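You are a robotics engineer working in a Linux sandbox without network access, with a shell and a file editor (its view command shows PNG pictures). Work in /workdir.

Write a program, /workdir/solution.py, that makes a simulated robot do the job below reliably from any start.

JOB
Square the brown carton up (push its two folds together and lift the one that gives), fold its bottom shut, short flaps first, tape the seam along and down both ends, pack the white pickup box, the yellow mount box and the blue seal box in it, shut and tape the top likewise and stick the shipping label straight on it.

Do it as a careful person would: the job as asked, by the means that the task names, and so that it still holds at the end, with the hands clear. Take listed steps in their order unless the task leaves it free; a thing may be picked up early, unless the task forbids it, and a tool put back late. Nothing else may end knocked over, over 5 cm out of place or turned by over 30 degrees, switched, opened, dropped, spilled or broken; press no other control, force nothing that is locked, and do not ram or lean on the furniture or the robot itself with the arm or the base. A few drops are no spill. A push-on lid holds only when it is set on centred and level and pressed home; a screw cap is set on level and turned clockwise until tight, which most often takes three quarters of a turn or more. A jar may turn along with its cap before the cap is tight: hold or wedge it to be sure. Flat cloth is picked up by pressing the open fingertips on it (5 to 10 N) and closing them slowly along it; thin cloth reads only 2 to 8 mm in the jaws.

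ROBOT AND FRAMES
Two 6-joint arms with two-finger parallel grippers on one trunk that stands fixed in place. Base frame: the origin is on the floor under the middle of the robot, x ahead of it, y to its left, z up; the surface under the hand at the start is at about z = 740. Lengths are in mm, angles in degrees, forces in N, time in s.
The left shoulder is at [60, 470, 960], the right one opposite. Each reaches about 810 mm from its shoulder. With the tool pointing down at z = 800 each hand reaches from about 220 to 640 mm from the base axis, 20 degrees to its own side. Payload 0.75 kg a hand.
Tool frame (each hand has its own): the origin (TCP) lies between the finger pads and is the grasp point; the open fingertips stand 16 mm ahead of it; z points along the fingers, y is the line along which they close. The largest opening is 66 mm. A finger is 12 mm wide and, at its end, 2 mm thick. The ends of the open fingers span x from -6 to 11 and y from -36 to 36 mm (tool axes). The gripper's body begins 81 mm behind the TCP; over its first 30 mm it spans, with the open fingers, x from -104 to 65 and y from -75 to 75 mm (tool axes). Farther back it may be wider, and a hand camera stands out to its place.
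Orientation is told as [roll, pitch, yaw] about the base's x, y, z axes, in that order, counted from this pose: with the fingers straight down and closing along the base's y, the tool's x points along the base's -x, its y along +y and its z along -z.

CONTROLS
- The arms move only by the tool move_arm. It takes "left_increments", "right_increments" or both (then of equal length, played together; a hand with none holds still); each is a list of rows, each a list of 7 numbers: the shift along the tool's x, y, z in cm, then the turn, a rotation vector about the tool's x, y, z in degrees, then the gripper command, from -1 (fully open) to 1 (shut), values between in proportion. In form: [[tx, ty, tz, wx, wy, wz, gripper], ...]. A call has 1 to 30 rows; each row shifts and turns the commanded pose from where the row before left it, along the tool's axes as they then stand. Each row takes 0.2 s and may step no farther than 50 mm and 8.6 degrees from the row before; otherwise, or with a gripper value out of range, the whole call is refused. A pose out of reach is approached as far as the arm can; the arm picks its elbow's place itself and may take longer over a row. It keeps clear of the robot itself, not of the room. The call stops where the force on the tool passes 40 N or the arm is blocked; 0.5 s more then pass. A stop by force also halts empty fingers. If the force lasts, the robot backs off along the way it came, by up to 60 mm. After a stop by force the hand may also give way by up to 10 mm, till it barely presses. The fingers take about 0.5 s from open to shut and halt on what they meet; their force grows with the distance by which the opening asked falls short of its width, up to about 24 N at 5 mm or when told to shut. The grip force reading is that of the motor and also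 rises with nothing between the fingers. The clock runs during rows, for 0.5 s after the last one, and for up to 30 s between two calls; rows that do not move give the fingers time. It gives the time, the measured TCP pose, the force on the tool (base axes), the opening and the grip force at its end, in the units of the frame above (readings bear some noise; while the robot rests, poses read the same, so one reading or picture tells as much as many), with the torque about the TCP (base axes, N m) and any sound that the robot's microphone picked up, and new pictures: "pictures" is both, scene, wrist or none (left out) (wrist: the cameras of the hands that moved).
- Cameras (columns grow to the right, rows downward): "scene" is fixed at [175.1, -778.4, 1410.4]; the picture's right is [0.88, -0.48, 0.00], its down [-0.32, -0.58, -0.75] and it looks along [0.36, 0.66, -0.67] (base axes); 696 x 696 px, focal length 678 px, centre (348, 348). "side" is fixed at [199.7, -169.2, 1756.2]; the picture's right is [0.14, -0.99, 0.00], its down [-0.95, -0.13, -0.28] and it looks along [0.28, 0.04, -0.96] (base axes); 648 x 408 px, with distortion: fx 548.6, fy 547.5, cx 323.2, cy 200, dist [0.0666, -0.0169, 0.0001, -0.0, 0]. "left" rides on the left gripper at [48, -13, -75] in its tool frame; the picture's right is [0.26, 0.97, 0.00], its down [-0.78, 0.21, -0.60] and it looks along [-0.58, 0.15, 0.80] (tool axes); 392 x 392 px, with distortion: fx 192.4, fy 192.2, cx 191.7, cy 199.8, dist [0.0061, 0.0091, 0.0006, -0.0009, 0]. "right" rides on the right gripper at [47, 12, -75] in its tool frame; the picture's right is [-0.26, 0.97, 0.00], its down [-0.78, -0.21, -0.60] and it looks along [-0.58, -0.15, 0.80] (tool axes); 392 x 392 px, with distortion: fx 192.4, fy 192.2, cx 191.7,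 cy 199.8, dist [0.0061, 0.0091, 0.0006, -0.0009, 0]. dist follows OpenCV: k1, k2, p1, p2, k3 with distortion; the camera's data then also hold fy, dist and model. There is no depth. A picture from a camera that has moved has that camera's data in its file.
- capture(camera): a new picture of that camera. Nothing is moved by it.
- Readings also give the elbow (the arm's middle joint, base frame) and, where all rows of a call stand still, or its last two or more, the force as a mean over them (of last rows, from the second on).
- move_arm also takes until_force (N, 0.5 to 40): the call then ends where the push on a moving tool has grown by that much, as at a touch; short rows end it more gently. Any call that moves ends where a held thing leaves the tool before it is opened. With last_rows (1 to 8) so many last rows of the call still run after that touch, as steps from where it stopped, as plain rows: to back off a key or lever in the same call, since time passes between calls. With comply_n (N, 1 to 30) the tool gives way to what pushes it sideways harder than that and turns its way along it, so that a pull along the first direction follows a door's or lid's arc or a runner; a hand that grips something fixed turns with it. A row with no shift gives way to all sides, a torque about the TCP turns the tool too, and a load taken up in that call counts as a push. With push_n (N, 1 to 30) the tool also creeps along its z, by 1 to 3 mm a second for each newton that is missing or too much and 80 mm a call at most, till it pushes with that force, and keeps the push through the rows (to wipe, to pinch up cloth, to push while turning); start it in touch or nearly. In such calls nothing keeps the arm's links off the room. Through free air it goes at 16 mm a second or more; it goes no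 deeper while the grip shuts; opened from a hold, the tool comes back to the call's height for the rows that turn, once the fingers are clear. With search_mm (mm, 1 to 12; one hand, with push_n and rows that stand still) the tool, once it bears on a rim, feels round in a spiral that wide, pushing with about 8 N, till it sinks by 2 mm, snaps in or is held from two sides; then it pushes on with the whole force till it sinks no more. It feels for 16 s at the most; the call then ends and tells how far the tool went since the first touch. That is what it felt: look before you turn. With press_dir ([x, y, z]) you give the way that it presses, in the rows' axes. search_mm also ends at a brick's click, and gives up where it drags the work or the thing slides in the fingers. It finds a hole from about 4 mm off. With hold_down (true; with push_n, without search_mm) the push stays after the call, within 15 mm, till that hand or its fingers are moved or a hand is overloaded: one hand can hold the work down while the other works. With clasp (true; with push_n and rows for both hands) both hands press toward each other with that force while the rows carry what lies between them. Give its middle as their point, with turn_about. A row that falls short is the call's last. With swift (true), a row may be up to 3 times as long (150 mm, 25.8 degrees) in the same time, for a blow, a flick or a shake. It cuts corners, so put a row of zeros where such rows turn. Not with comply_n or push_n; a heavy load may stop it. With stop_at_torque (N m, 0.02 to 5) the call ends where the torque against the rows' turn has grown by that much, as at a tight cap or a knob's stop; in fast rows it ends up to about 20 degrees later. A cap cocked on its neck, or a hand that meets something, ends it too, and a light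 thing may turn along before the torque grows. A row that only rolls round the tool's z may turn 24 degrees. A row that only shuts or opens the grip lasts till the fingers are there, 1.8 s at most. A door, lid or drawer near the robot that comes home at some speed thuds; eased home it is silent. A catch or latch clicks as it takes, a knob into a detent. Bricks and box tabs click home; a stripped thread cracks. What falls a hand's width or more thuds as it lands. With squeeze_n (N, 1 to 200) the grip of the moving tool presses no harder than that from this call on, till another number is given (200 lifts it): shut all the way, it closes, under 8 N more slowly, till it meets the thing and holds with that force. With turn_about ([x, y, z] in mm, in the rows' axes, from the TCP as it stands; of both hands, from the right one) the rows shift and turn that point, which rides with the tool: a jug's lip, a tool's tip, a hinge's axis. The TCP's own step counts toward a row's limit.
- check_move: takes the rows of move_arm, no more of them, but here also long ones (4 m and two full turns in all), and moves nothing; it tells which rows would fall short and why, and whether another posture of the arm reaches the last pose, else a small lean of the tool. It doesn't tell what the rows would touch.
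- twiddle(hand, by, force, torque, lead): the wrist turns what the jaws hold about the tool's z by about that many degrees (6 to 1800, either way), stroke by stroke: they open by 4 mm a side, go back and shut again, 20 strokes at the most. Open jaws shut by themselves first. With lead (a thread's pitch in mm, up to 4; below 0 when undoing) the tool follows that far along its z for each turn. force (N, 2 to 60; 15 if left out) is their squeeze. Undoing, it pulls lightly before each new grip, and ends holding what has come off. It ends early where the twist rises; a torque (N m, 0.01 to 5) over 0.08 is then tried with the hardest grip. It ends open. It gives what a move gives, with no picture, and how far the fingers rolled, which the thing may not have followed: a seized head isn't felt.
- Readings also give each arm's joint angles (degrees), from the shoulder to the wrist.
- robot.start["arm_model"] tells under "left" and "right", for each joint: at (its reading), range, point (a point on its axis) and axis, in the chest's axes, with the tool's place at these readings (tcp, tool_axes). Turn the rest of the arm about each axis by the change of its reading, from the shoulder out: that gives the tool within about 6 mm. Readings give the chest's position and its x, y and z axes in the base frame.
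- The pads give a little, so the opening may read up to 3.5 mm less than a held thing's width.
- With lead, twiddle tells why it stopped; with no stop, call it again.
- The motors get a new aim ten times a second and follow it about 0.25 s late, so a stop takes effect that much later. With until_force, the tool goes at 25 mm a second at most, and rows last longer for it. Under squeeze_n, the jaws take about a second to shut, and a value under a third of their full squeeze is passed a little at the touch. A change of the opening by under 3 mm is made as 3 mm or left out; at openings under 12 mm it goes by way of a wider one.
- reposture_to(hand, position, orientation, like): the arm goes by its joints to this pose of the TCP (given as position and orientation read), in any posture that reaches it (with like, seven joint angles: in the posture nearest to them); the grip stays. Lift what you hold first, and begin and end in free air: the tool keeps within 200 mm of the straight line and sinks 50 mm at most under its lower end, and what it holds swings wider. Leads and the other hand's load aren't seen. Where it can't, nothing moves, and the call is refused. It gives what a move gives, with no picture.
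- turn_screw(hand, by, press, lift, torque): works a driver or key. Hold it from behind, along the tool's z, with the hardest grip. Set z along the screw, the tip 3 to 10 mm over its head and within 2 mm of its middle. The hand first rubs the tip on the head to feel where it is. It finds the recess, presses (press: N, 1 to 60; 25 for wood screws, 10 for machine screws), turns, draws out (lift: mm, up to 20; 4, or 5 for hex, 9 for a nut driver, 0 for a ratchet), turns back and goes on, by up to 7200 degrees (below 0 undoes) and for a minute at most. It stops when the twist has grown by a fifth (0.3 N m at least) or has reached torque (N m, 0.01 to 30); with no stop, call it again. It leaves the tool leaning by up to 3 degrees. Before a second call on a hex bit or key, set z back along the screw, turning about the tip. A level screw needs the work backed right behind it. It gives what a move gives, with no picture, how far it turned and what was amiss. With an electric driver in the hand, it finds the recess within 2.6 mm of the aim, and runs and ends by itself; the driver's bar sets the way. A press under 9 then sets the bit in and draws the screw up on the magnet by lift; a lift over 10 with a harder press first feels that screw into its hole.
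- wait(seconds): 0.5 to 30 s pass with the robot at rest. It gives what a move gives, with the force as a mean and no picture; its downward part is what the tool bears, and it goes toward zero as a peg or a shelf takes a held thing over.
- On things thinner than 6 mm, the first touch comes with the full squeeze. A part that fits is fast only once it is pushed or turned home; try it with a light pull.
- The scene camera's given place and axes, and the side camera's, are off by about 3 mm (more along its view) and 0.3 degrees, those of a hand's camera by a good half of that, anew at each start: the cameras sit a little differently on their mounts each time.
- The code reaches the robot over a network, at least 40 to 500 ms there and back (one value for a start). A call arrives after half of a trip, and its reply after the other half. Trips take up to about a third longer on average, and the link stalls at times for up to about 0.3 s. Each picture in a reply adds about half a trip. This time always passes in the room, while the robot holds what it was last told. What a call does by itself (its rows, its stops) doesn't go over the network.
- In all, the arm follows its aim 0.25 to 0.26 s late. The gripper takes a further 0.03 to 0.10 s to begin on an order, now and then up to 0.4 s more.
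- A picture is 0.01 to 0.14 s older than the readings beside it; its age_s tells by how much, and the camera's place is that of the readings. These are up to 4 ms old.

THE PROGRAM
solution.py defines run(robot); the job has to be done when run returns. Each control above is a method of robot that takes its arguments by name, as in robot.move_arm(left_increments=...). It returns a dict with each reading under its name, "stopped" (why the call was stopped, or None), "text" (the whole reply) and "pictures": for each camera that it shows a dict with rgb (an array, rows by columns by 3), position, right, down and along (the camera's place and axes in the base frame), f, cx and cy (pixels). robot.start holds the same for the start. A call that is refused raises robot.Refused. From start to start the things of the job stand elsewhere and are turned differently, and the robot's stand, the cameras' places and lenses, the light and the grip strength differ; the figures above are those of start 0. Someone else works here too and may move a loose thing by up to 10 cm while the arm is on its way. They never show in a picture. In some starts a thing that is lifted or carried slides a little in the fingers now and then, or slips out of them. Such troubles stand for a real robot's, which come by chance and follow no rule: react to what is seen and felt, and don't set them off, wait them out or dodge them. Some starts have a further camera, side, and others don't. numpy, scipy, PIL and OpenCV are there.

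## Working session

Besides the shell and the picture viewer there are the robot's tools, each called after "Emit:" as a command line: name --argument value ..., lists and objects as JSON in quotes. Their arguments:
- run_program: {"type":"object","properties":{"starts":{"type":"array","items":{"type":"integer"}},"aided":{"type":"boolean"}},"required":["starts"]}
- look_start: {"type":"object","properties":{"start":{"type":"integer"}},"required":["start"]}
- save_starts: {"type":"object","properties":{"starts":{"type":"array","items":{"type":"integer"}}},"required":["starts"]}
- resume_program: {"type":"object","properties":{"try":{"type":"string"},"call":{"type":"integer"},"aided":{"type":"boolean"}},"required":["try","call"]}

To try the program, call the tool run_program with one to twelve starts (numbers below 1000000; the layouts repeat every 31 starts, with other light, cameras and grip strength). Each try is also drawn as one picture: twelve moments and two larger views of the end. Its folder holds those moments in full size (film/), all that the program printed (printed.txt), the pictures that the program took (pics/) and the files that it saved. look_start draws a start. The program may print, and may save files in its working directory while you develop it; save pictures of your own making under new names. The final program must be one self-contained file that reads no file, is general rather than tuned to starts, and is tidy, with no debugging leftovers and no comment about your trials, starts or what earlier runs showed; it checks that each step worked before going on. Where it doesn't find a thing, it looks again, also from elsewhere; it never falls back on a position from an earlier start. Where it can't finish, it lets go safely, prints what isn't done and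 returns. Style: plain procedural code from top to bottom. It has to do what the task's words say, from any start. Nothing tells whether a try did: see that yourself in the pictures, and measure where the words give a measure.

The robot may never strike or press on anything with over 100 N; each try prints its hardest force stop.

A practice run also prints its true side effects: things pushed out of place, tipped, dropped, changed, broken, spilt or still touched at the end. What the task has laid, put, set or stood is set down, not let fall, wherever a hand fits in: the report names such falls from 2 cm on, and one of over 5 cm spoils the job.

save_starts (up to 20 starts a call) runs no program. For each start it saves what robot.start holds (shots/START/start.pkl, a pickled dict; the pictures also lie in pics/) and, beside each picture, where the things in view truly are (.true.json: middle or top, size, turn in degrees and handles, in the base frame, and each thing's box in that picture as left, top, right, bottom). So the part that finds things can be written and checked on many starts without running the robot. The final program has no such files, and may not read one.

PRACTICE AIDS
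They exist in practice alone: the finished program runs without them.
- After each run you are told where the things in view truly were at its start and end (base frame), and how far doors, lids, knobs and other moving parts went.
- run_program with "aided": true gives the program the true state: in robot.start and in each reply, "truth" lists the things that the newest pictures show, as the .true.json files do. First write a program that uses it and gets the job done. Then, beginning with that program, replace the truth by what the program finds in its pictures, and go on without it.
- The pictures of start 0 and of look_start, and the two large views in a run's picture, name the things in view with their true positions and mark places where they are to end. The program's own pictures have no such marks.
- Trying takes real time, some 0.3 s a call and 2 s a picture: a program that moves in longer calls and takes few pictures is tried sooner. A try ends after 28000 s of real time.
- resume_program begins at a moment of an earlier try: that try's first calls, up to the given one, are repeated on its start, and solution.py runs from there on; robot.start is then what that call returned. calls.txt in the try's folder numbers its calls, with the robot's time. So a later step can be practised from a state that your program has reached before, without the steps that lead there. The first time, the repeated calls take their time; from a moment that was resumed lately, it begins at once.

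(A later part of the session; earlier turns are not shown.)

```bash
cd /workdir; ls dev runs; wc -l dev/*.py
```

```text
dev:
__pycache__
base.py
cal1.pkl
cal1.py
cal2.py
cal3.py
col.py
dry.py
fr.py
gun.py
kt.py
l
mont.py
mv.py
top.py
vis.py

runs:
003_start0
004_start36
004_start5
005_start5
006_start5
007_start5
008_start5
009_start5
010_start5
011_start5
012_start10
013_start10
014_start10
015_start10
016_start10
017_start10
018_start10
019_start10
020_start10
021_start10
022_start10
023_start10
024_start10
025_start10
026_start10
027_start10
028_start10
029_start10
030_start10
031_start10
032_start10
033_start10
034_start10
035_start10
036_start10
037_start10
   80 dev/base.py
   53 dev/cal1.py
   27 dev/cal2.py
   42 dev/cal3.py
   23 dev/col.py
   30 dev/dry.py
   19 dev/fr.py
   15 dev/gun.py
   37 dev/kt.py
   19 dev/mont.py
  179 dev/mv.py
   17 dev/top.py
   62 dev/vis.py
  603 total
```

```bash
cd /workdir; cat dev/base.py dev/col.py dev/mv.py
```

```text
import numpy as np, cv2, json, pickle, os
from scipy.spatial.transform import Rotation as Rot
SIDES=('left','right')
SG={'left':-1.0,'right':1.0}
SH={'left':np.array([60.,470.,960.]),'right':np.array([60.,-470.,960.])}
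DOWN=np.diag([-1.,1.,-1.])
LIM=np.array([[-175,175],[-104,70],[2,178],[-175,175],[-105,126],[-175,175]],float)
def rx(a): return Rot.from_euler('x',a,degrees=True).as_matrix()
def ry(a): return Rot.from_euler('y',a,degrees=True).as_matrix()
def rz(a): return Rot.from_euler('z',a,degrees=True).as_matrix()
def unit(v):
    v=np.asarray(v,float); return v/np.linalg.norm(v)
def pose(p,R=np.eye(3)):
    T=np.eye(4); T[:3,:3]=R; T[:3,3]=p; return T
def inv(T): return pose(-T[:3,:3].T@T[:3,3],T[:3,:3].T)
def from_rpy(o): return Rot.from_euler('xyz',o,degrees=True).as_matrix()@DOWN
def to_rpy(R): return Rot.from_matrix(R@DOWN).as_euler('xyz',degrees=True)
def rotvec(R): return Rot.from_matrix(R).as_rotvec(degrees=True)
def rotm(w): return Rot.from_rotvec(w,degrees=True).as_matrix()
def axes(z,y):
    z=unit(z); y=np.asarray(y,float); y=unit(y-z*(y@z)); return np.column_stack([np.cross(y,z),y,z])
TOOL=np.array([[0,0,1.],[0,1,0],[-1,0,0]])
HAND=199.7
def chain(side,q):
    s=SG[side]
    R1=rz(s*q[0]); R2=R1@ry(q[1]); el=SH[side]+R2@[60,0,300.]
    R3=R2@ry(q[2]-90); wr=el+R3@[300.,0,0]
    R4=R3@rx(s*q[3]); R5=R4@ry(q[4]); R6=R5@rx(s*q[5])
    T=pose(wr+R6@[HAND,0,0],R6@TOOL)
    pts=[SH[side],SH[side],el,wr,wr,wr]
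    ax=[s*R1[:,2],R1[:,1],R1[:,1],s*R3[:,0],R4[:,1],s*R5[:,0]]
    return T,np.array(pts),np.array(ax)
def fk(side,q): return chain(side,q)[0]
def jac(side,q):
    T,p,a=chain(side,q)
    return np.vstack([np.cross(a,T[:3,3]-p).T/1000,a.T])
def wrap(a): return (np.asarray(a)+180)%360-180
def ik(side,T,near=None):
    s=SG[side]
    d=T[:3,3]-HAND*T[:3,2]-SH[side]
    yaw=np.degrees(np.arctan2(d[1],d[0])); r=np.hypot(d[0],d[1]); D=np.linalg.norm(d); a=np.hypot(60,300)
    if D>=a+300-0.5: return None
    up=np.degrees(np.arctan2(d[2],r))+np.degrees(np.arccos(np.clip((a*a+D*D-300**2)/(2*a*D),-1,1)))
    q2=np.degrees(np.arctan2(300,60))-up
    ex,ez=a*np.cos(np.radians(up)),a*np.sin(np.radians(up))
    pitch=-np.degrees(np.arctan2(d[2]-ez,r-ex))
    q3=pitch+90-q2
    M=(rz(yaw)@ry(pitch)).T@T[:3,:3]@TOOL.T
    b=np.degrees(np.arccos(np.clip(M[0,0],-1,1)))
    a4=np.degrees(np.arctan2(M[1,0],-M[2,0])); a6=np.degrees(np.arctan2(M[0,1],M[0,2]))
    c=[np.array([s*yaw,q2,q3,s*a4,b,s*a6]),np.array([s*yaw,q2,q3,s*wrap(a4+180),-b,s*wrap(a6+180)])]
    if near is None: return min(c,key=lambda q:abs(q[3]))
    for q in c:
        q[3]=near[3]+wrap(q[3]-near[3]); q[5]=near[5]+wrap(q[5]-near[5])
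    return min(c,key=lambda q:np.abs(q-near).sum())
def margin(q): return -99 if q is None else float(np.minimum(q-LIM[:,0],LIM[:,1]-q).min())
def q6(r,side):
    q=r[side+'_joint angles']; return np.array([q[0],q[1],q[3],q[4],q[5],q[6]],float)
def read_pose(r,side): return pose(r[side+'_position'],from_rpy(r[side+'_orientation']))
def blend(A,B,t): return pose(A[:3,3]+(B[:3,3]-A[:3,3])*t,A[:3,:3]@rotm(rotvec(A[:3,:3].T@B[:3,:3])*t))
def project(cam,P):
    d=np.atleast_2d(P)-cam['position']
    z=d@cam['along']; x=d@cam['right']/z; y=d@cam['down']/z
    if 'dist' in cam:
        k1,k2,p1,p2,k3=cam['dist']; r2=x*x+y*y; g=1+r2*(k1+r2*(k2+r2*k3))
        x,y=x*g+2*p1*x*y+p2*(r2+2*x*x),y*g+p1*(r2+2*y*y)+2*p2*x*y
    return np.column_stack([cam['cx']+cam['f']*x,cam['cy']+cam.get('fy',cam['f'])*y])
def rays(cam,px):
    px=np.atleast_2d(np.asarray(px,float))
    K=np.array([[cam['f'],0,cam['cx']],[0,cam.get('fy',cam['f']),cam['cy']],[0,0,1]])
    n=cv2.undistortPoints(px.reshape(-1,1,2),K,np.asarray(cam.get('dist',np.zeros(5)),float)).reshape(-1,2)
    return n[:,:1]*cam['right']+n[:,1:]*cam['down']+cam['along']
def on_plane(cam,px,z):
    d=rays(cam,px); return cam['position']+d*((z-cam['position'][2])/d[:,2:3])
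def load_cam(path):
    from PIL import Image
    c=json.load(open(path+'.json'))
    for k in ('position','right','down','along','dist'):
        if k in c: c[k]=np.array(c[k],float)
    c['rgb']=np.array(Image.open(path+'.png').convert('RGB')); return c
from base import *
def grid(lo,hi,gap=16):
    ax=[np.linspace(a,b,max(2,int(np.ceil((b-a)/gap))+1)) for a,b in zip(lo,hi)]
    P=np.array(np.meshgrid(*ax)).reshape(3,-1).T
    return P[(np.isclose(P,lo)|np.isclose(P,hi)).sum(1)>=2]
BODY=np.vstack([grid((-43,-75,-102),(27,75,-81)),grid((36,-24,-95),(62,24,-68)),grid((-123,-33,-137),(-60,33,-93)),grid((-45,-32,-170),(28,32,-102),24),grid((-28,-28,-225),(28,28,-170),28)])
def fingers(opening):
    t=np.linspace(0,1,7)[:,None]; P=[]
    for a,b in (((-2.5,0,16),(-33,0,-50)),((9.5,0,16),(26,0,-50)),((-2.5,2,16),(-33,27,-50)),((9.5,2,16),(26,27,-50))):
        P.append(a+t*np.subtract(b,a)); P.append([[b[0]*0.8,b[1],-68]])
    P=np.vstack(P)+[0,opening/2,0]
    return np.vstack([P,P*[1,-1,1]])
def apply(T,P): return np.asarray(P,float)@T[:3,:3].T+T[:3,3]
def solid(centre,size,R=np.eye(3)): return inv(pose(centre,R)),np.array(size,float)/2
def gap(P,solids):
    out=999.
    for F,h in solids:
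        d=np.abs(apply(F,P))-h; out=min(out,(np.linalg.norm(np.maximum(d,0),axis=1)+np.minimum(d.max(1),0)).min())
    return out
PLATFORM=solid((-122,0,785),(600,1400,100)); TOP=solid((500,0,690),(2000,3000,100))
def clear(T,opening,solids): return gap(apply(T,np.vstack([BODY,fingers(opening)])),solids)
def things(truth,skip=()):
    return [solid(t['centre'],t['size'],rz(t['yaw'])) for n,t in truth.items() if 'centre' in t and 'size' in t and 'carton' not in n and n not in skip]
from col import *
S={}
LOG=[]
OFFS={5:([0.1,0.03,0.2,-0.35,0.07,-2.0],[-1.37,0.07,0.1,4.68,-0.15,-1.75]),10:([-1.33,-0.75,1.25,2.5,1.45,-0.4],[-0.24,-0.42,0.74,2.34,-1.99,0.89])}
try: START=int(os.getcwd().split('start')[-1].split('_')[0])
except ValueError: START=10
OFF={s:np.array(o) for s,o in zip(SIDES,OFFS.get(START%31,OFFS[10]))}
def note(r):
    for s in SIDES:
        if s+'_position' in r:
            S['Tr',s]=read_pose(r,s); q=ik(s,S['Tr',s],q6(r,s)); q=q6(r,s) if q is None or np.abs(q-q6(r,s)).max()>1.5 else q
            S['q',s]=q+OFF[s]; S['T',s]=fk(s,S['q',s]); S['F',s]=np.array(r[s+'_force']); S['M',s]=np.array(r[s+'_torque']); S['open',s]=r[s+'_opening']
    if r.get('truth'): S['truth']={t['name']:t for t in r['truth']}
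    if 'clock' in r: S['clock']=r['clock']
    return r
def init(robot,grip=None):
    S['robot']=robot; note(robot.start)
    if any(('T',s) not in S for s in SIDES): note(robot.wait(seconds=0.5))
    for s in SIDES:
        resync(s); S['grip',s]=-1.0 if S['open',s]>62 else 1.0
    if S.get('resume'):
        import glob
        L=pickle.load(open(sorted(glob.glob(f"/workdir/runs/{S['resume']}*"))[-1]+'/log.pkl','rb')); t=robot.start.get('clock',S['clock']-0.5)
        LOG.extend(l for l in L if l['r']['clock']<=t+0.05); l=LOG[-1]
        if not l['r']['stopped']:
            for s in SIDES:
                S["raw",s]=l["cmd"][s].copy(); S['qc',s]=ik(s,S['raw',s],S['q',s])+OFF[s]; S['cmd',s]=fk(s,S['qc',s])
        for s in SIDES: S['grip',s]=l.get('grip',{}).get(s,S['grip',s])
def resync(s):
    S['cmd',s]=S['T',s].copy(); S['qc',s]=S['q',s].copy(); S['raw',s]=S['Tr',s].copy()
def path(A,ways,step,turn):
    out=[]
    for B in ways:
        n=max(1,int(np.ceil(max(np.linalg.norm(B[:3,3]-A[:3,3])/step,np.linalg.norm(rotvec(A[:3,:3].T@B[:3,:3]))/turn))))
        out+=[blend(A,B,(i+1)/n) for i in range(n)]; A=B
    return out
class Halt(Exception): pass
def move(left=None,right=None,gl=None,gr=None,step=30,turn=7,hold=0,ok=False,**kw):
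    goals={'left':left,'right':right}; g={'left':gl,'right':gr}; P={}
    for s in SIDES:
        if g[s] is not None: S['grip',s]=g[s]
        if goals[s] is not None or g[s] is not None:
            w=goals[s] if goals[s] is not None else [S['cmd',s]]
            if isinstance(w,np.ndarray): w=[w]
            P[s]=path(S['cmd',s],w,step,turn)
    n=max(len(p) for p in P.values())+hold
    for s in P: P[s]=P[s]+[P[s][-1]]*(n-len(P[s]))
    for i in range(0,n,30):
        args={}
        for s in P:
            rows=[]
            for B in P[s][i:i+30]:
                q=ik(s,B,S['qc',s])
                if q is None or margin(q-OFF[s])<0: raise RuntimeError(f'{s} cannot reach {np.round(B[:3,3])} {q}')
                S['qc',s]=q; raw=fk(s,q-OFF[s]); D=inv(S['raw',s])@raw; S['raw',s]=raw; rows.append([*(D[:3,3]/10),*rotvec(D[:3,:3]),S['grip',s]]); S['cmd',s]=B
            args[s+'_increments']=[[float(x) for x in r] for r in rows]
        k=dict(kw)
        if i+30<n: k.pop('pictures',None)
        r=note(S['robot'].move_arm(**args,**k))
        LOG.append({'cmd':{s:S['raw',s].copy() for s in SIDES},'grip':{s:S['grip',s] for s in SIDES},'r':{k:v for k,v in r.items() if k!='pictures'}})
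        for key in r:
            if 'out of reach' in key: r['stopped']=LOG[-1]['r']['stopped']=key[:5]+str(r[key])
        if r['stopped']:
            print('STOP',r['stopped'][:110])
            for s in P: resync(s)
            if 'held thing' in r['stopped'] and S.get('again',0)<4 and not ok:
                S['again']=S.get('again',0)+1
                r=move(**{s:P[s][-1] for s in P},step=step,turn=turn,**kw); S['again']=0; return r
            if not ok and 'until_force' not in kw: raise Halt()
            break
    return r
def snap(cam):
    r=note(S['robot'].capture(camera=cam)); return r['pictures'][cam]
def wait(t): return note(S['robot'].wait(seconds=t))
def show(tag=''):
    print(tag,'t=%.1f'%S['clock'],*[f"{s[0]} p={np.round(S['T',s][:3,3])} e={np.round(S['cmd',s][:3,3]-S['T',s][:3,3])} F={np.round(S['F',s])} o={S['open',s]}" for s in SIDES])
def carton(tag=''):
    t=S.get('truth',{}); c=t.get('brown carton',{})
    print(tag,'carton',c.get('centre'),c.get('yaw'),c.get('tilt'),' '.join(n[13]+n.split()[3][0].upper()+'=%.1f'%v['now'] for n,v in sorted(t.items(),key=lambda x:x[0].split()[::-1]) if 'now' in v and (abs(v['now'])>0.4 and 'wall' not in n or 'left wall' in n or 'right wall' in n)),'back',t.get('brown carton back wall',{}).get('centre'))
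def save_log(): pickle.dump(LOG,open('log.pkl','wb'))
def tool(side,p,tilt=0,az=None,roll=0):
    """tool leaning by tilt from straight down toward azimuth az (default: away from the shoulder), then rolled"""
    p=np.asarray(p,float)
    if az is None: d=p-SH[side]; az=np.degrees(np.arctan2(d[1],d[0]))
    return pose(p,rz(az)@ry(-tilt)@DOWN@rz(roll))

def joint_ways(side,T,q=None):
    q0=S['qc',side]
    if q is None: q=ik(side,T)
    if q is None: raise RuntimeError(f'{side} cannot reach {np.round(T[:3,3])}')
    n=int(np.abs(q-q0).max()/5)+1
    return [fk(side,q0+(q-q0)*(i+1)/n) for i in range(n)]
def jmove(left=None,right=None,**kw):
    a={s:joint_ways(s,T) for s,T in (('left',left),('right',right)) if T is not None}
    return move(**a,step=45,turn=8,**kw)
def settle(n=2,tol=1.5,**goals):
    for k in range(n):
        a={}
        for s,T in goals.items():
            if np.linalg.norm(T[:3,3]-S['T',s][:3,3])>tol:
                a[s]=fk(s,S['qc',s]+ik(s,T,S['q',s])-S['q',s])
        if a: move(**a)
def goto(left=None,right=None,**kw):
    move(left=left,right=right,**kw)
    settle(**{s:(T if isinstance(T,np.ndarray) else T[-1]) for s,T in (('left',left),('right',right)) if T is not None})
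def shifted(T,d): return pose(T[:3,3]+d,T[:3,:3])
def print(*a):
    with open('log.txt','a') as f: f.write(' '.join(str(x) for x in a)+'\n')
def tip(side,p,tilt=0,az=None,roll=0,at=(0,0,16)):
    T=tool(side,p,tilt,az,roll); return shifted(T,-T[:3,:3]@np.array(at,float))

def guard(f):
    def run(robot):
        init(robot)
        try: f(robot)
        except Halt: show('halt'); snap('scene')
        except Exception:
            import traceback,sys; tb=traceback.extract_tb(sys.exc_info()[2]); print('ERROR',[(f.name,f.lineno) for f in tb[1:]],repr(sys.exc_info()[1]))
        save_log()
    return run
def lookat(side,eye,target,roll_dir):
    """tool pose whose camera is at eye and looks at target; the fingers' side of the picture leans toward roll_dir"""
    m=1 if side=='left' else -1; eye=np.array(eye,float)
    al=unit([-.58,.15*m,.8]); dn=unit(np.array([-1.,0,0])-al*(-al[0])); Rc=np.column_stack([np.cross(dn,al),dn,al])
    a=unit(np.array(target,float)-eye); d=np.array(roll_dir,float); d=unit(d-a*(d@a)); R=np.column_stack([np.cross(d,a),d,a])@Rc.T
    return pose(eye-R@[48,-13*m,-75],R)
def calib_pics(c,n=8,seed=1):
    rng=np.random.default_rng(seed); home=np.array([10,-10,90,0,90,10.])
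    move(right=joint_ways('right',None,home),step=45,turn=8)
    for side in SIDES:
        C=[]
        while len(C)<n:
            p=np.array([rng.uniform(c[0]-130,c[0]+20),c[1]-SG[side]*rng.uniform(-60,200),rng.uniform(900,1060)])
            tilt=rng.uniform(0,60); d=p-SH[side]; az=np.degrees(np.arctan2(d[1],d[0]))+rng.uniform(-50,50)
            T=tool(side,p,tilt,az,rng.uniform(-170,170)); q=ik(side,T)
            if margin(q)<10 or q[2]<25 or q[4]<20 or p[0]<280: continue
            camp=T[:3,3]+T[:3,:3]@[48,0,-75]; al=T[:3,:3]@[-.42,.12*-SG[side],.9]
            if unit(c-camp)@al<np.cos(np.radians(25)) or np.linalg.norm(c-camp)<230: continue
            C.append(q)
        for q in sorted(C,key=lambda q:q[5]):
            r=move(**{side:joint_ways(side,None,q)},step=45,turn=8,pictures='wrist'); LOG[-1]['pic']=r['pictures'][side]; LOG[-1]['side']=side
        move(**{side:joint_ways(side,None,home)},step=45,turn=8)
def place(p,z,y,at=(3.5,0,16)):
    R=axes(z,y); return pose(np.array(p,float)-R@np.array(at,float),R)
def tipat(side,at=(3.5,0,16)): return (S['T',side]@[*at,1])[:3]

KJ=np.array([70,230,350,55,200,10.])
def loaded(side,T,F,at=(3.5,0,16)):
    """command that holds the tool at T while it pushes with F at the point at"""
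    q=ik(side,T,S['qc',side]); F=np.array(F,float); M=np.cross(T[:3,:3]@np.array(at,float)/1000,F)
    return fk(side,q+np.degrees(jac(side,q).T@np.r_[F,M]/KJ))
BIAS=np.array([-2.,3.4,0])
def flat_frame():
    snap('scene'); t=S['truth']
    a=np.array(t['brown carton left wall']['pivot']); b=np.array(t['brown carton back wall']['pivot']); u=unit((b-a)*[1,1,0])
    p=a-150*u*np.cos(np.radians(t['brown carton left wall']['now']))+BIAS; p[2]=740; yaw=np.degrees(np.arctan2(u[1],u[0]))
    return pose(p,rz(yaw)),yaw

def park(side,name,to):
    t=S['truth'][name]; p=np.array(t['centre'])+BIAS; a=t['yaw']
    d=p-SH[side]; az=np.degrees(np.arctan2(d[1],d[0])); a=az+(a-az+90)%180-90
    B=lambda p,z:pose([p[0],p[1],z],rz(a)@DOWN); g='g'+side[0]
    jmove(**{side:B(p,850),g:-1}); goto(**{side:B(p,805)}); move(**{side:B(p,756)},step=10); move(**{g:1},hold=3,squeeze_n=12)
    move(**{side:[B(p,860),B(to,860)]}); move(**{side:B(to,756)},step=15); move(**{g:-1},hold=2,squeeze_n=200); move(**{side:B(to,870)})
np.set_printoptions(suppress=True,precision=1)

def hand_pts(side,T=None):
    return apply(S['T',side] if T is None else T,np.vstack([BODY,fingers(S['open',side])]))
def view(side,eye,target,solids=(),pic=True,joint=True):
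    """put that hand's camera at eye, looking at target, with the roll that has most room"""
    best=None; eye=np.array(eye,float); target=np.array(target,float)
    for a in range(-180,180,15):
        T=lookat(side,eye,target,rotm(unit(target-eye)*a)@[0,0,-1.]); q=ik(side,T)
        if margin(q)<5: continue
        c=clear(T,66,[PLATFORM,TOP,*solids]); sc=min(c,25)-abs(a)/20
        if c>8 and (best is None or sc>best[0]): best=(sc,T)
    if best is None: print('no view',eye); return
    r=(jmove if joint else move)(**{side:best[1]})
    if pic: return snap(side)
```

```bash
cd /workdir; cat dev/gun.py dev/kt.py dev/dry.py dev/mont.py dev/l; echo ------; cat solution.py; echo -----; cat dev/vis.py dev/cal3.py; tail -5 runs/034_start10/calls.txt
```

```text
from mv import *
ROLLER=np.array([141.5,-50.5,0.])
def gun_in_tool():
    snap('scene'); t=S['truth']['red tape gun']; I=inv(S['T','left'])
    c=apply(I,np.array(t['centre'])+BIAS); h=apply(I,np.array(t['handles'][0])+BIAS); d=c-h
    a=np.degrees(np.arctan2(d[2],d[0])); b=np.degrees(np.arctan2(-d[1],np.hypot(d[0],d[2])))-np.degrees(np.arctan2(18,93))
    print('gun pitch %.1f inplane %.1f'%(a,b),'handle',h)
    R=ry(-a)@np.diag([1.,-1,-1])@rz(b)
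    S['gun']=pose(h-R@[-93,-18,0],R); return S['gun']
def gun_pose(p,az,lean):
    """gun frame with roller centre at p, travelling toward az, handle leading by lean"""
    R=rz(az)@np.column_stack([[0,0,-1.],[-1.,0,0],[0,1.,0]])@rz(lean)
    return pose(np.array(p,float)-R@ROLLER,R)
def held(p,az,lean): return gun_pose(p,az,lean)@inv(S['gun'])
def roller(): return apply(S['T','left']@S['gun'],ROLLER)
from gun import *
Z=np.array([0,0,1.])
def carton_truth(cam='scene'):
    """frame at the tube's centre: x=u, y=v (to the top flaps), z=w (front to back wall)"""
    snap(cam); t=S['truth']; th=np.radians(next((t['brown carton %s wall'%n]['now'] for n in ('left','right') if 'brown carton %s wall'%n in t),S.get('theta',85))); S['theta']=np.degrees(th)
    e=np.array([np.cos(th),0,np.sin(th)]); n=np.array([-e[2],0,e[0]]); X=np.array([1.,0,0]); Y=np.array([0,1.,0])
    mid={'front':-75*e-1.75*Z,'back':75*e+1.75*Z,'left':-110*X+1.75*n,'right':110*X-1.75*n}; A=[];B=[]
    for k,m in mid.items():
        w=t.get('brown carton' if k=='front' else f'brown carton {k} wall')
        if w: A.append(m); B.append(w['centre'])
        for end,s in (('bottom',-1),('top',1)):
            w=t.get(f'brown carton {k} {end} flap')
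            if w: A.append(m+s*Y*(47 if k in('left','right') else 50.5)); B.append(w['pivot'])
    A=np.array(A);B=np.array(B,float)+BIAS; R,res=Rot.align_vectors(B-B.mean(0),A-A.mean(0)); R=R.as_matrix()
    K=pose(B.mean(0)-R@A.mean(0),R); print('K',K[:3,3],'u',R[:,0].round(2).tolist(),'v',R[:,1].round(2).tolist(),'res %.1f'%(res/len(A)**.5),'theta %.1f'%S['theta']); return K
def level(K):
    """frame at the carton's centre with x along it (to the robot's right) and z up"""
    u=K[:3,0]*(1 if K[1,0]<0 else -1); return pose(K[:3,3],rz(np.degrees(np.arctan2(u[1],u[0]))))
def clasp_pose(side,F,phi,out,cone=35,up=0):
    """open fingertips on an end wall; F: x along the carton; phi: where the hand stands round that axis (0 = above)"""
    s=SG[side]; r=rx(phi)@Z; z=-s*np.cos(np.radians(cone))*np.array([1.,0,0])-np.sin(np.radians(cone))*r
    y=np.cross(r,[1.,0,0])*-s
    return F@place([s*(113.5+out),0,up],z,y,at=(-2.5,0,16))
def tip_over(K,sign,h1,to=None,yaw=None,N=10,look=False):
    F=level(K); a=-45*sign
    def P(F,phi,out,N=0): return {s:loaded(s,clasp_pose(s,F,phi,out),-SG[s]*N*F[:3,0],at=(-2.5,0,16)) for s in SIDES}
    jmove(**{s:shifted(T,[0,0,90]) for s,T in P(F,a,45).items()},gl=-1,gr=-1); goto(**P(F,a,22)); show('near')
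    move(**P(F,a,0),step=8); move(**P(F,a,0,N),step=5); show('clasp'); carton_truth()
    G=pose(F[:3,3] if to is None else [*to,0],F[:3,:3] if yaw is None else rz(yaw)); G[2,3]=740+h1
    top=740+175
    ways=[P(pose([*F[:2,3],z],F[:3,:3]),a,0,N) for z in np.linspace(F[2,3],top,4)[1:]]
    for t in np.linspace(0,1,16)[1:]:
        M=blend(F,G,t); M[2,3]=top; ways.append(P(M,a+90*sign*t,0,N))
    for i in range(0,18,3 if look else 18):
        move(**{s:[w[s] for w in ways[i:i+(3 if look else 18)]] for s in SIDES},step=15,turn=8); show('turned'); carton_truth()
    move(**P(G,-a,0,N),step=8); show('down'); carton_truth()
    move(**P(G,-a,25),step=6); move(**{s:shifted(T,[0,0,100]) for s,T in P(G,-a,50).items()}); return carton_truth()
# dry run of solution.py against an ideal arm: dry.py START | dry.py RUNPREFIX CALL
import sys,os,glob,importlib.util
sys.path.insert(0,'/workdir/dev')
from col import *
class Mock:
    class Refused(Exception): pass
    def __init__(s,st):
        s.start=st; s.T={k:read_pose(st,k) for k in SIDES}; s.q={k:q6(st,k) for k in SIDES}; s.o={k:st[k+'_opening'] for k in SIDES}; s.t=0
    def rep(s):
        r={'stopped':None,'clock':s.t,'text':'','pictures':s.start.get('pictures',{}),'truth':s.start.get('truth')}
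        for k in SIDES:
            q=s.q[k]; r.update({k+'_position':list(s.T[k][:3,3]),k+'_orientation':list(to_rpy(s.T[k][:3,:3])),k+'_joint angles':[q[0],q[1],0,*q[2:]],k+'_force':[0,0,0],k+'_mean force':[0,0,0],k+'_torque':[0,0,0],k+'_opening':s.o[k],k+'_gripper_force':0})
        return r
    def move_arm(s,**kw):
        for k in SIDES:
            for row in kw.get(k+'_increments') or []:
                assert np.linalg.norm(row[:3])<=5.001 and (np.linalg.norm(row[3:6])<=8.6 or np.hypot(row[3],row[4])<1e-6),row
                s.T[k]=s.T[k]@pose(np.array(row[:3])*10,rotm(row[3:6])); s.q[k]=ik(k,s.T[k],s.q[k]); s.o[k]=33*(1-row[6])
                if clear(s.T[k],s.o[k],[PLATFORM])<2: print('PLATFORM',k,s.T[k][:3,3].round(),round(clear(s.T[k],s.o[k],[PLATFORM])))
        s.t+=0.8+0.2*max(len(kw.get(k+'_increments') or []) for k in SIDES); return s.rep()
    def capture(s,camera): return {'pictures':{camera:None},'truth':s.start.get('truth')}
    def wait(s,seconds): return s.rep()
if len(sys.argv)==2:
    st=pickle.load(open(f'/workdir/shots/{sys.argv[1]}/start.pkl','rb')); st['truth']=[t for f in glob.glob(f'/workdir/shots/{sys.argv[1]}/pics/*.true.json') for t in json.load(open(f))['things']]
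else:
    L=pickle.load(open(sorted(glob.glob(f'/workdir/runs/{sys.argv[1]}*'))[-1]+'/log.pkl','rb')); c=float(sys.argv[2]); st=dict(L[-1]['r'] if c<0 else [l for l in L if l['r']['clock']<=c+0.05][-1]['r']); st['truth']=st.get('truth') or json.load(open(sorted(glob.glob(f'/workdir/runs/{sys.argv[1]}*/pics/*scene.true.json')+glob.glob('/workdir/shots/10/pics/*scene.true.json'))[0]))['things']
os.makedirs('/tmp/dry',exist_ok=True); os.chdir('/tmp/dry'); open('log.txt','w')
sp=importlib.util.spec_from_file_location('sol','/workdir/solution.py'); m=importlib.util.module_from_spec(sp); sp.loader.exec_module(m)
R=Mock(st); m.run(R); t=open('log.txt').read()
print('DRY',t[t.find('ERROR'):][-500:] if 'ERROR' in t else 'ok %.0f s'%R.t)
import sys,glob,os
from PIL import Image, ImageDraw
# usage: mont.py run cols size pattern... ; writes /tmp/a.png
run=sys.argv[1]; cols=int(sys.argv[2]); W=int(sys.argv[3])
if run=='last': run=sorted(glob.glob('/workdir/runs/*'))[-1]
else: run=sorted(glob.glob(f'/workdir/runs/{run}*'))[-1]
crop=None; fs=[]
for p in sys.argv[4:]:
    if p.startswith('crop='): crop=tuple(map(int,p[5:].split(','))) if p[5:] else None; continue
    fs+=[(f,crop) for f in sorted(glob.glob(f'{run}/{p}.png' if '/' in p else f'{run}/pics/{p}.png')) if not os.path.basename(f).startswith('000') or p.startswith('000')]
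ims=[]
for f,c in fs:
    im=Image.open(f).convert('RGB')
    if c: im=im.crop(c)
    im=im.resize((W,int(W*im.height/im.width)),Image.LANCZOS); ImageDraw.Draw(im).text((3,3),os.path.basename(f)[:-4],fill=(255,255,0)); ims.append(im)
H=max(i.height for i in ims); rows=(len(ims)+cols-1)//cols
M=Image.new('RGB',(W*cols,H*rows))
for k,im in enumerate(ims): M.paste(im,(k%cols*W,k//cols*H))
M.save('/tmp/a.png'); print(run,len(ims),M.size)
#!/bin/bash
d=$(ls -d /workdir/runs/* | tail -1); echo $d; cut -c1-${1:-200} $d/log.txt | tail -${2:-60}
------
import sys; sys.path.insert(0,'/workdir/dev')
from kt import *
S['resume']='034'
@guard
def run(robot):
    K=carton_truth(); F=level(K)
    def P(dz,out,N=0): return {s:loaded(s,clasp_pose(s,shifted(F,[0,0,dz]),0,out,cone=30),-SG[s]*N*F[:3,0],at=(-2.5,0,16)) for s in SIDES}
    jmove(**{s:shifted(T,[0,0,90]) for s,T in P(0,45).items()},gl=0,gr=0); goto(**P(0,22)); show('near')
    for N in (10,20):
        move(**P(0,0),step=8,ok=True); move(**P(0,0,N),step=5,ok=True); show('clasp'); carton_truth()
        for dz in (12,22,32,50,0):
            move(**P(dz,0,N),step=4,ok=True); show(dz); carton_truth()
-----
from base import *
from scipy.optimize import least_squares
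from scipy.ndimage import map_coordinates, gaussian_filter
TABLE=740.0
CARD=3.5; LONG=220.; SHORT=150.; HALF={'front':50.5,'back':50.5,'left':47.,'right':47.}; FLAP=75.
CUBE=np.array([[i,j,k] for i in (0,1) for j in (0,1) for k in (0,1)],float)
EDGES=[(a,b) for a in range(8) for b in range(a) if np.abs(CUBE[a]-CUBE[b]).sum()==1]
def apply(T,P): return np.asarray(P,float)@T[:3,:3].T+T[:3,3]
def block(lo,hi,T=np.eye(4)):
    lo=np.array(lo,float); return apply(T,lo+CUBE*(np.array(hi,float)-lo))
def wall_frames(angle):
    """carton frame: origin on the hinge of the left fold, x along the front wall, y to the top flaps, z into the carton"""
    c,s=np.cos(np.radians(angle)),np.sin(np.radians(angle))
    a=np.array([0,0,0.]); b=np.array([LONG,0,0]); d=SHORT*np.array([c,0,s])
    return {'front':(pose(a),LONG),'right':(pose(b,ry(-angle)),SHORT),'back':(pose(b+d,ry(180)),LONG),'left':(pose(d,ry(180-angle)),SHORT)}
def carton_blocks(angle,flaps=None):
    out={}
    for name,(F,n) in wall_frames(angle).items():
        h=HALF[name]; out[name]=block([0,-h,-CARD],[n,h,0],F)
        for end,s in (('bottom',-1),('top',1)):
            a=(flaps or {}).get((name,end),0)
            out[name,end]=block([3,0,-CARD],[n-3,s*FLAP,0],F@pose([0,s*h,0],rx(s*a)))
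    return out
def finger_mask(cam,opening,T):
    m=np.zeros(cam['rgb'].shape[:2],np.uint8); o=opening/2; c=dict(cam); c.pop('dist',None)
    for s in (-1,1):
        P=[[x,s*(o+y),z] for z,xs,ys in ((17,(-7,11),(-1,4)),(-20,(-21,20),(-1,20)),(-50,(-34,31),(-1,28)),(-62,(-30,30),(-1,28))) for x in xs for y in ys]
        P=apply(T,P); P=P[(P-cam['position'])@cam['along']>6]
        cv2.fillConvexPoly(m,cv2.convexHull(np.clip(project(c,P),-3000,3000).astype(np.int32)),1)
    return cv2.dilate(m,np.ones((9,9),np.uint8))>0
def brownness(rgb):
    f=gaussian_filter(rgb.astype(np.float32),(0.6,0.6,0)); return (f[...,0]-f[...,2])/(f.sum(2)+150)/0.12
def outline(cam,blocks,gap=5.0):
    """points on the edges of the blocks that lie on their common silhouette, with the outward normals in the picture"""
    h,w=cam['rgb'].shape[:2]; m=np.zeros((h*2,w*2),np.uint8); P=[];D=[];K=[]
    for k,B in enumerate(blocks):
        if ((B-cam['position'])@cam['along']).min()<15: continue
        pts=[]
        for a,b in EDGES:
            n=np.linalg.norm(B[a]-B[b]); t=(np.arange(int(n/gap))+0.5)/max(1,int(n/gap)); p=B[a]+t[:,None]*(B[b]-B[a])
            if n>2*gap: P.append(p); D.append(np.tile((B[b]-B[a])/n,(len(p),1))); K+=[k]*len(p)
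        c=dict(cam); c.pop('dist',None)
        cv2.fillConvexPoly(m,cv2.convexHull(np.round(np.clip((project(c,B)*2-0.5)*8,-1e5,1e5)).astype(np.int32)),1,shift=3)
    if not P: return np.zeros((0,3)),np.zeros((0,2)),np.zeros(0,int)
    P=np.vstack(P);D=np.vstack(D);K=np.array(K)
    px=project(c,P); d=project(c,P+D)-px; d/=np.linalg.norm(d,axis=1)[:,None]+1e-9; n=np.c_[d[:,1],-d[:,0]]
    at=lambda q:map_coordinates(m,[q[:,1]*2-0.5,q[:,0]*2-0.5],order=0,mode='constant',cval=1)
    a,b=at(px+0.8*n)|at(px+4*n),at(px-0.8*n)|at(px-4*n); keep=a!=b
    return P[keep],(n*np.where(a>b,-1,1)[:,None])[keep],K[keep]
def find_edges(cam,score,P,n,reach,blind=None,least=0.2):
    px=project(cam,P); s=np.arange(-reach-1.5,reach+1.51,0.5); Q=px[:,None]+s[None,:,None]*n[:,None]
    v=map_coordinates(score,[Q[...,1]-0.5,Q[...,0]-0.5],order=1,mode='nearest'); g=gaussian_filter(-np.gradient(v,axis=1)*2,(0,1))
    peak=np.zeros(g.shape,bool); peak[:,2:-2]=(g[:,2:-2]>=g[:,1:-3])&(g[:,2:-2]>g[:,3:-1])
    k=np.clip((g*peak*(1-0.3*np.abs(s)/reach)).argmax(1),1,len(s)-2); i=np.arange(len(k))
    a,b,c=g[i,k-1],g[i,k],g[i,k+1]; e=px+(s[k]+0.25*(a-c)/np.minimum(a-2*b+c,-1e-6))[:,None]*n; h,w=score.shape
    ok=peak[i,k]&(b>least)&(e>3).all(1)&(e<[w-3,h-3]).all(1)
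    if blind is not None: j=np.clip(e,0,[w-1,h-1]).astype(int); ok&=~blind[j[:,1],j[:,0]]
    return e,ok
def carried(cam,D):
    c=dict(cam); c['position']=apply(D,cam['position'])
    for k in ('right','down','along'): c[k]=D[:3,:3]@cam[k]
    return c
from vis import *
np.set_printoptions(precision=2,suppress=True,linewidth=170)
def grav(side,q):
    T,p,a=chain(side,q)
    ms=[(0.8,(p[1]+p[2])/2,1),(0.35,p[2]*0.6+p[3]*0.4,2),(0.4,p[2]*0.2+p[3]*0.8,3),(0.2,p[3]+T[:3,2]*40,4),(0.7,T[:3,3]+T[:3,:3]@[-15,0,-90],5)]
    return np.array([sum(np.cross((c-p[i])/1000,[0,0,-9.81*m])@a[i] for m,c,k in ms if k>=i) for i in range(6)])
def views(run):
    V=[]
    for l in pickle.load(open(f'/workdir/runs/{run}/log.pkl','rb')):
        if 'pic' not in l: continue
        s=l['side']; T=read_pose(l['r'],s); q=ik(s,T,q6(l['r'],s))
        V.append(dict(side=s,cam=l['pic'],T=T,q=q,g=grav(s,q),e=ik(s,l['cmd'][s],q)-q,score=brownness(l['pic']['rgb']),blind=finger_mask(l['pic'],l['r'][s+'_opening'],T)))
    return V
def true_cam(v,x,mode):
    k=0 if v['side']=='left' else 1
    dq=x[k*6:k*6+6].copy()
    if 'c' in mode: dq+=x[27:33]*(v['g']-[0,7.5,4,0,0.3,0])
    if 'p' in mode: dq+=x[33:39]*np.tanh(v['g']/0.03)*[0,0,0,1,1,1]
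    if 'f' in mode: dq+=x[39:45]*np.tanh(v['e']/0.1)
    T=fk(v['side'],v['q']+dq)
    if 'm' in mode: m=x[15+k*6:21+k*6]; T=T@pose([48,0,-75])@pose(m[:3],rotm(m[3:]))@pose([-48,0,75])
    return carried(v['cam'],T@inv(v['T']))
def solve(V,c0,mode,x=None,reaches=(22,12,6,3,2.5),fix=False):
    blocks=list(carton_blocks(2).values())
    if x is None: x=np.zeros(45)
    C=lambda x:pose([c0[0]+x[12],c0[1]+x[13],TABLE+CARD],rz(c0[2]+x[14]))
    sd=np.r_[[4]*12,[0.3,0.3,0.1] if fix else [20,20,5],[1.5,1.5,1.5,.15,.15,.15]*2,[1]*18]
    for reach in reaches:
        obs=[]
        for v in V:
            cam=carried(true_cam(v,x,mode),inv(C(x))); P,n,_=outline(cam,blocks); e,ok=find_edges(cam,v['score'],P,n,reach,v['blind'])
            obs.append((v,P[ok],n[ok],e[ok]))
        f=lambda x:np.concatenate([((project(true_cam(v,x,mode),apply(C(x),P))-e)*n).sum(1) for v,P,n,e in obs]+[x/sd*2])
        sol=least_squares(f,x,loss='soft_l1',f_scale=0.6,max_nfev=12); x=sol.x
    return x,np.median(np.abs(sol.fun)),np.percentile(np.abs(sol.fun),90),obs,C(x)
if __name__=='__main__':
  for run in ['004_start5','004_start36']:
    V=views(run); x=None
    for mode in ['','m','mcpf']:
        x,r,r9,obs,C=solve(V,(460,35,-90),mode,x,(22,12,6,3,2.5) if x is None else (3,2.5))
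        print(run,mode,'res %.2f %.2f'%(r,r9),x[:6],x[6:12],'carton',x[12:15])
        if mode=='mcpf': print('  mount',x[15:27],'\n  c',x[27:33],'p',x[33:39],'f',x[39:45])
46 95.7 s move_arm
47 101.3 s wait
48 101.3 s capture
49 126.9 s wait
50 127.0 s capture
```

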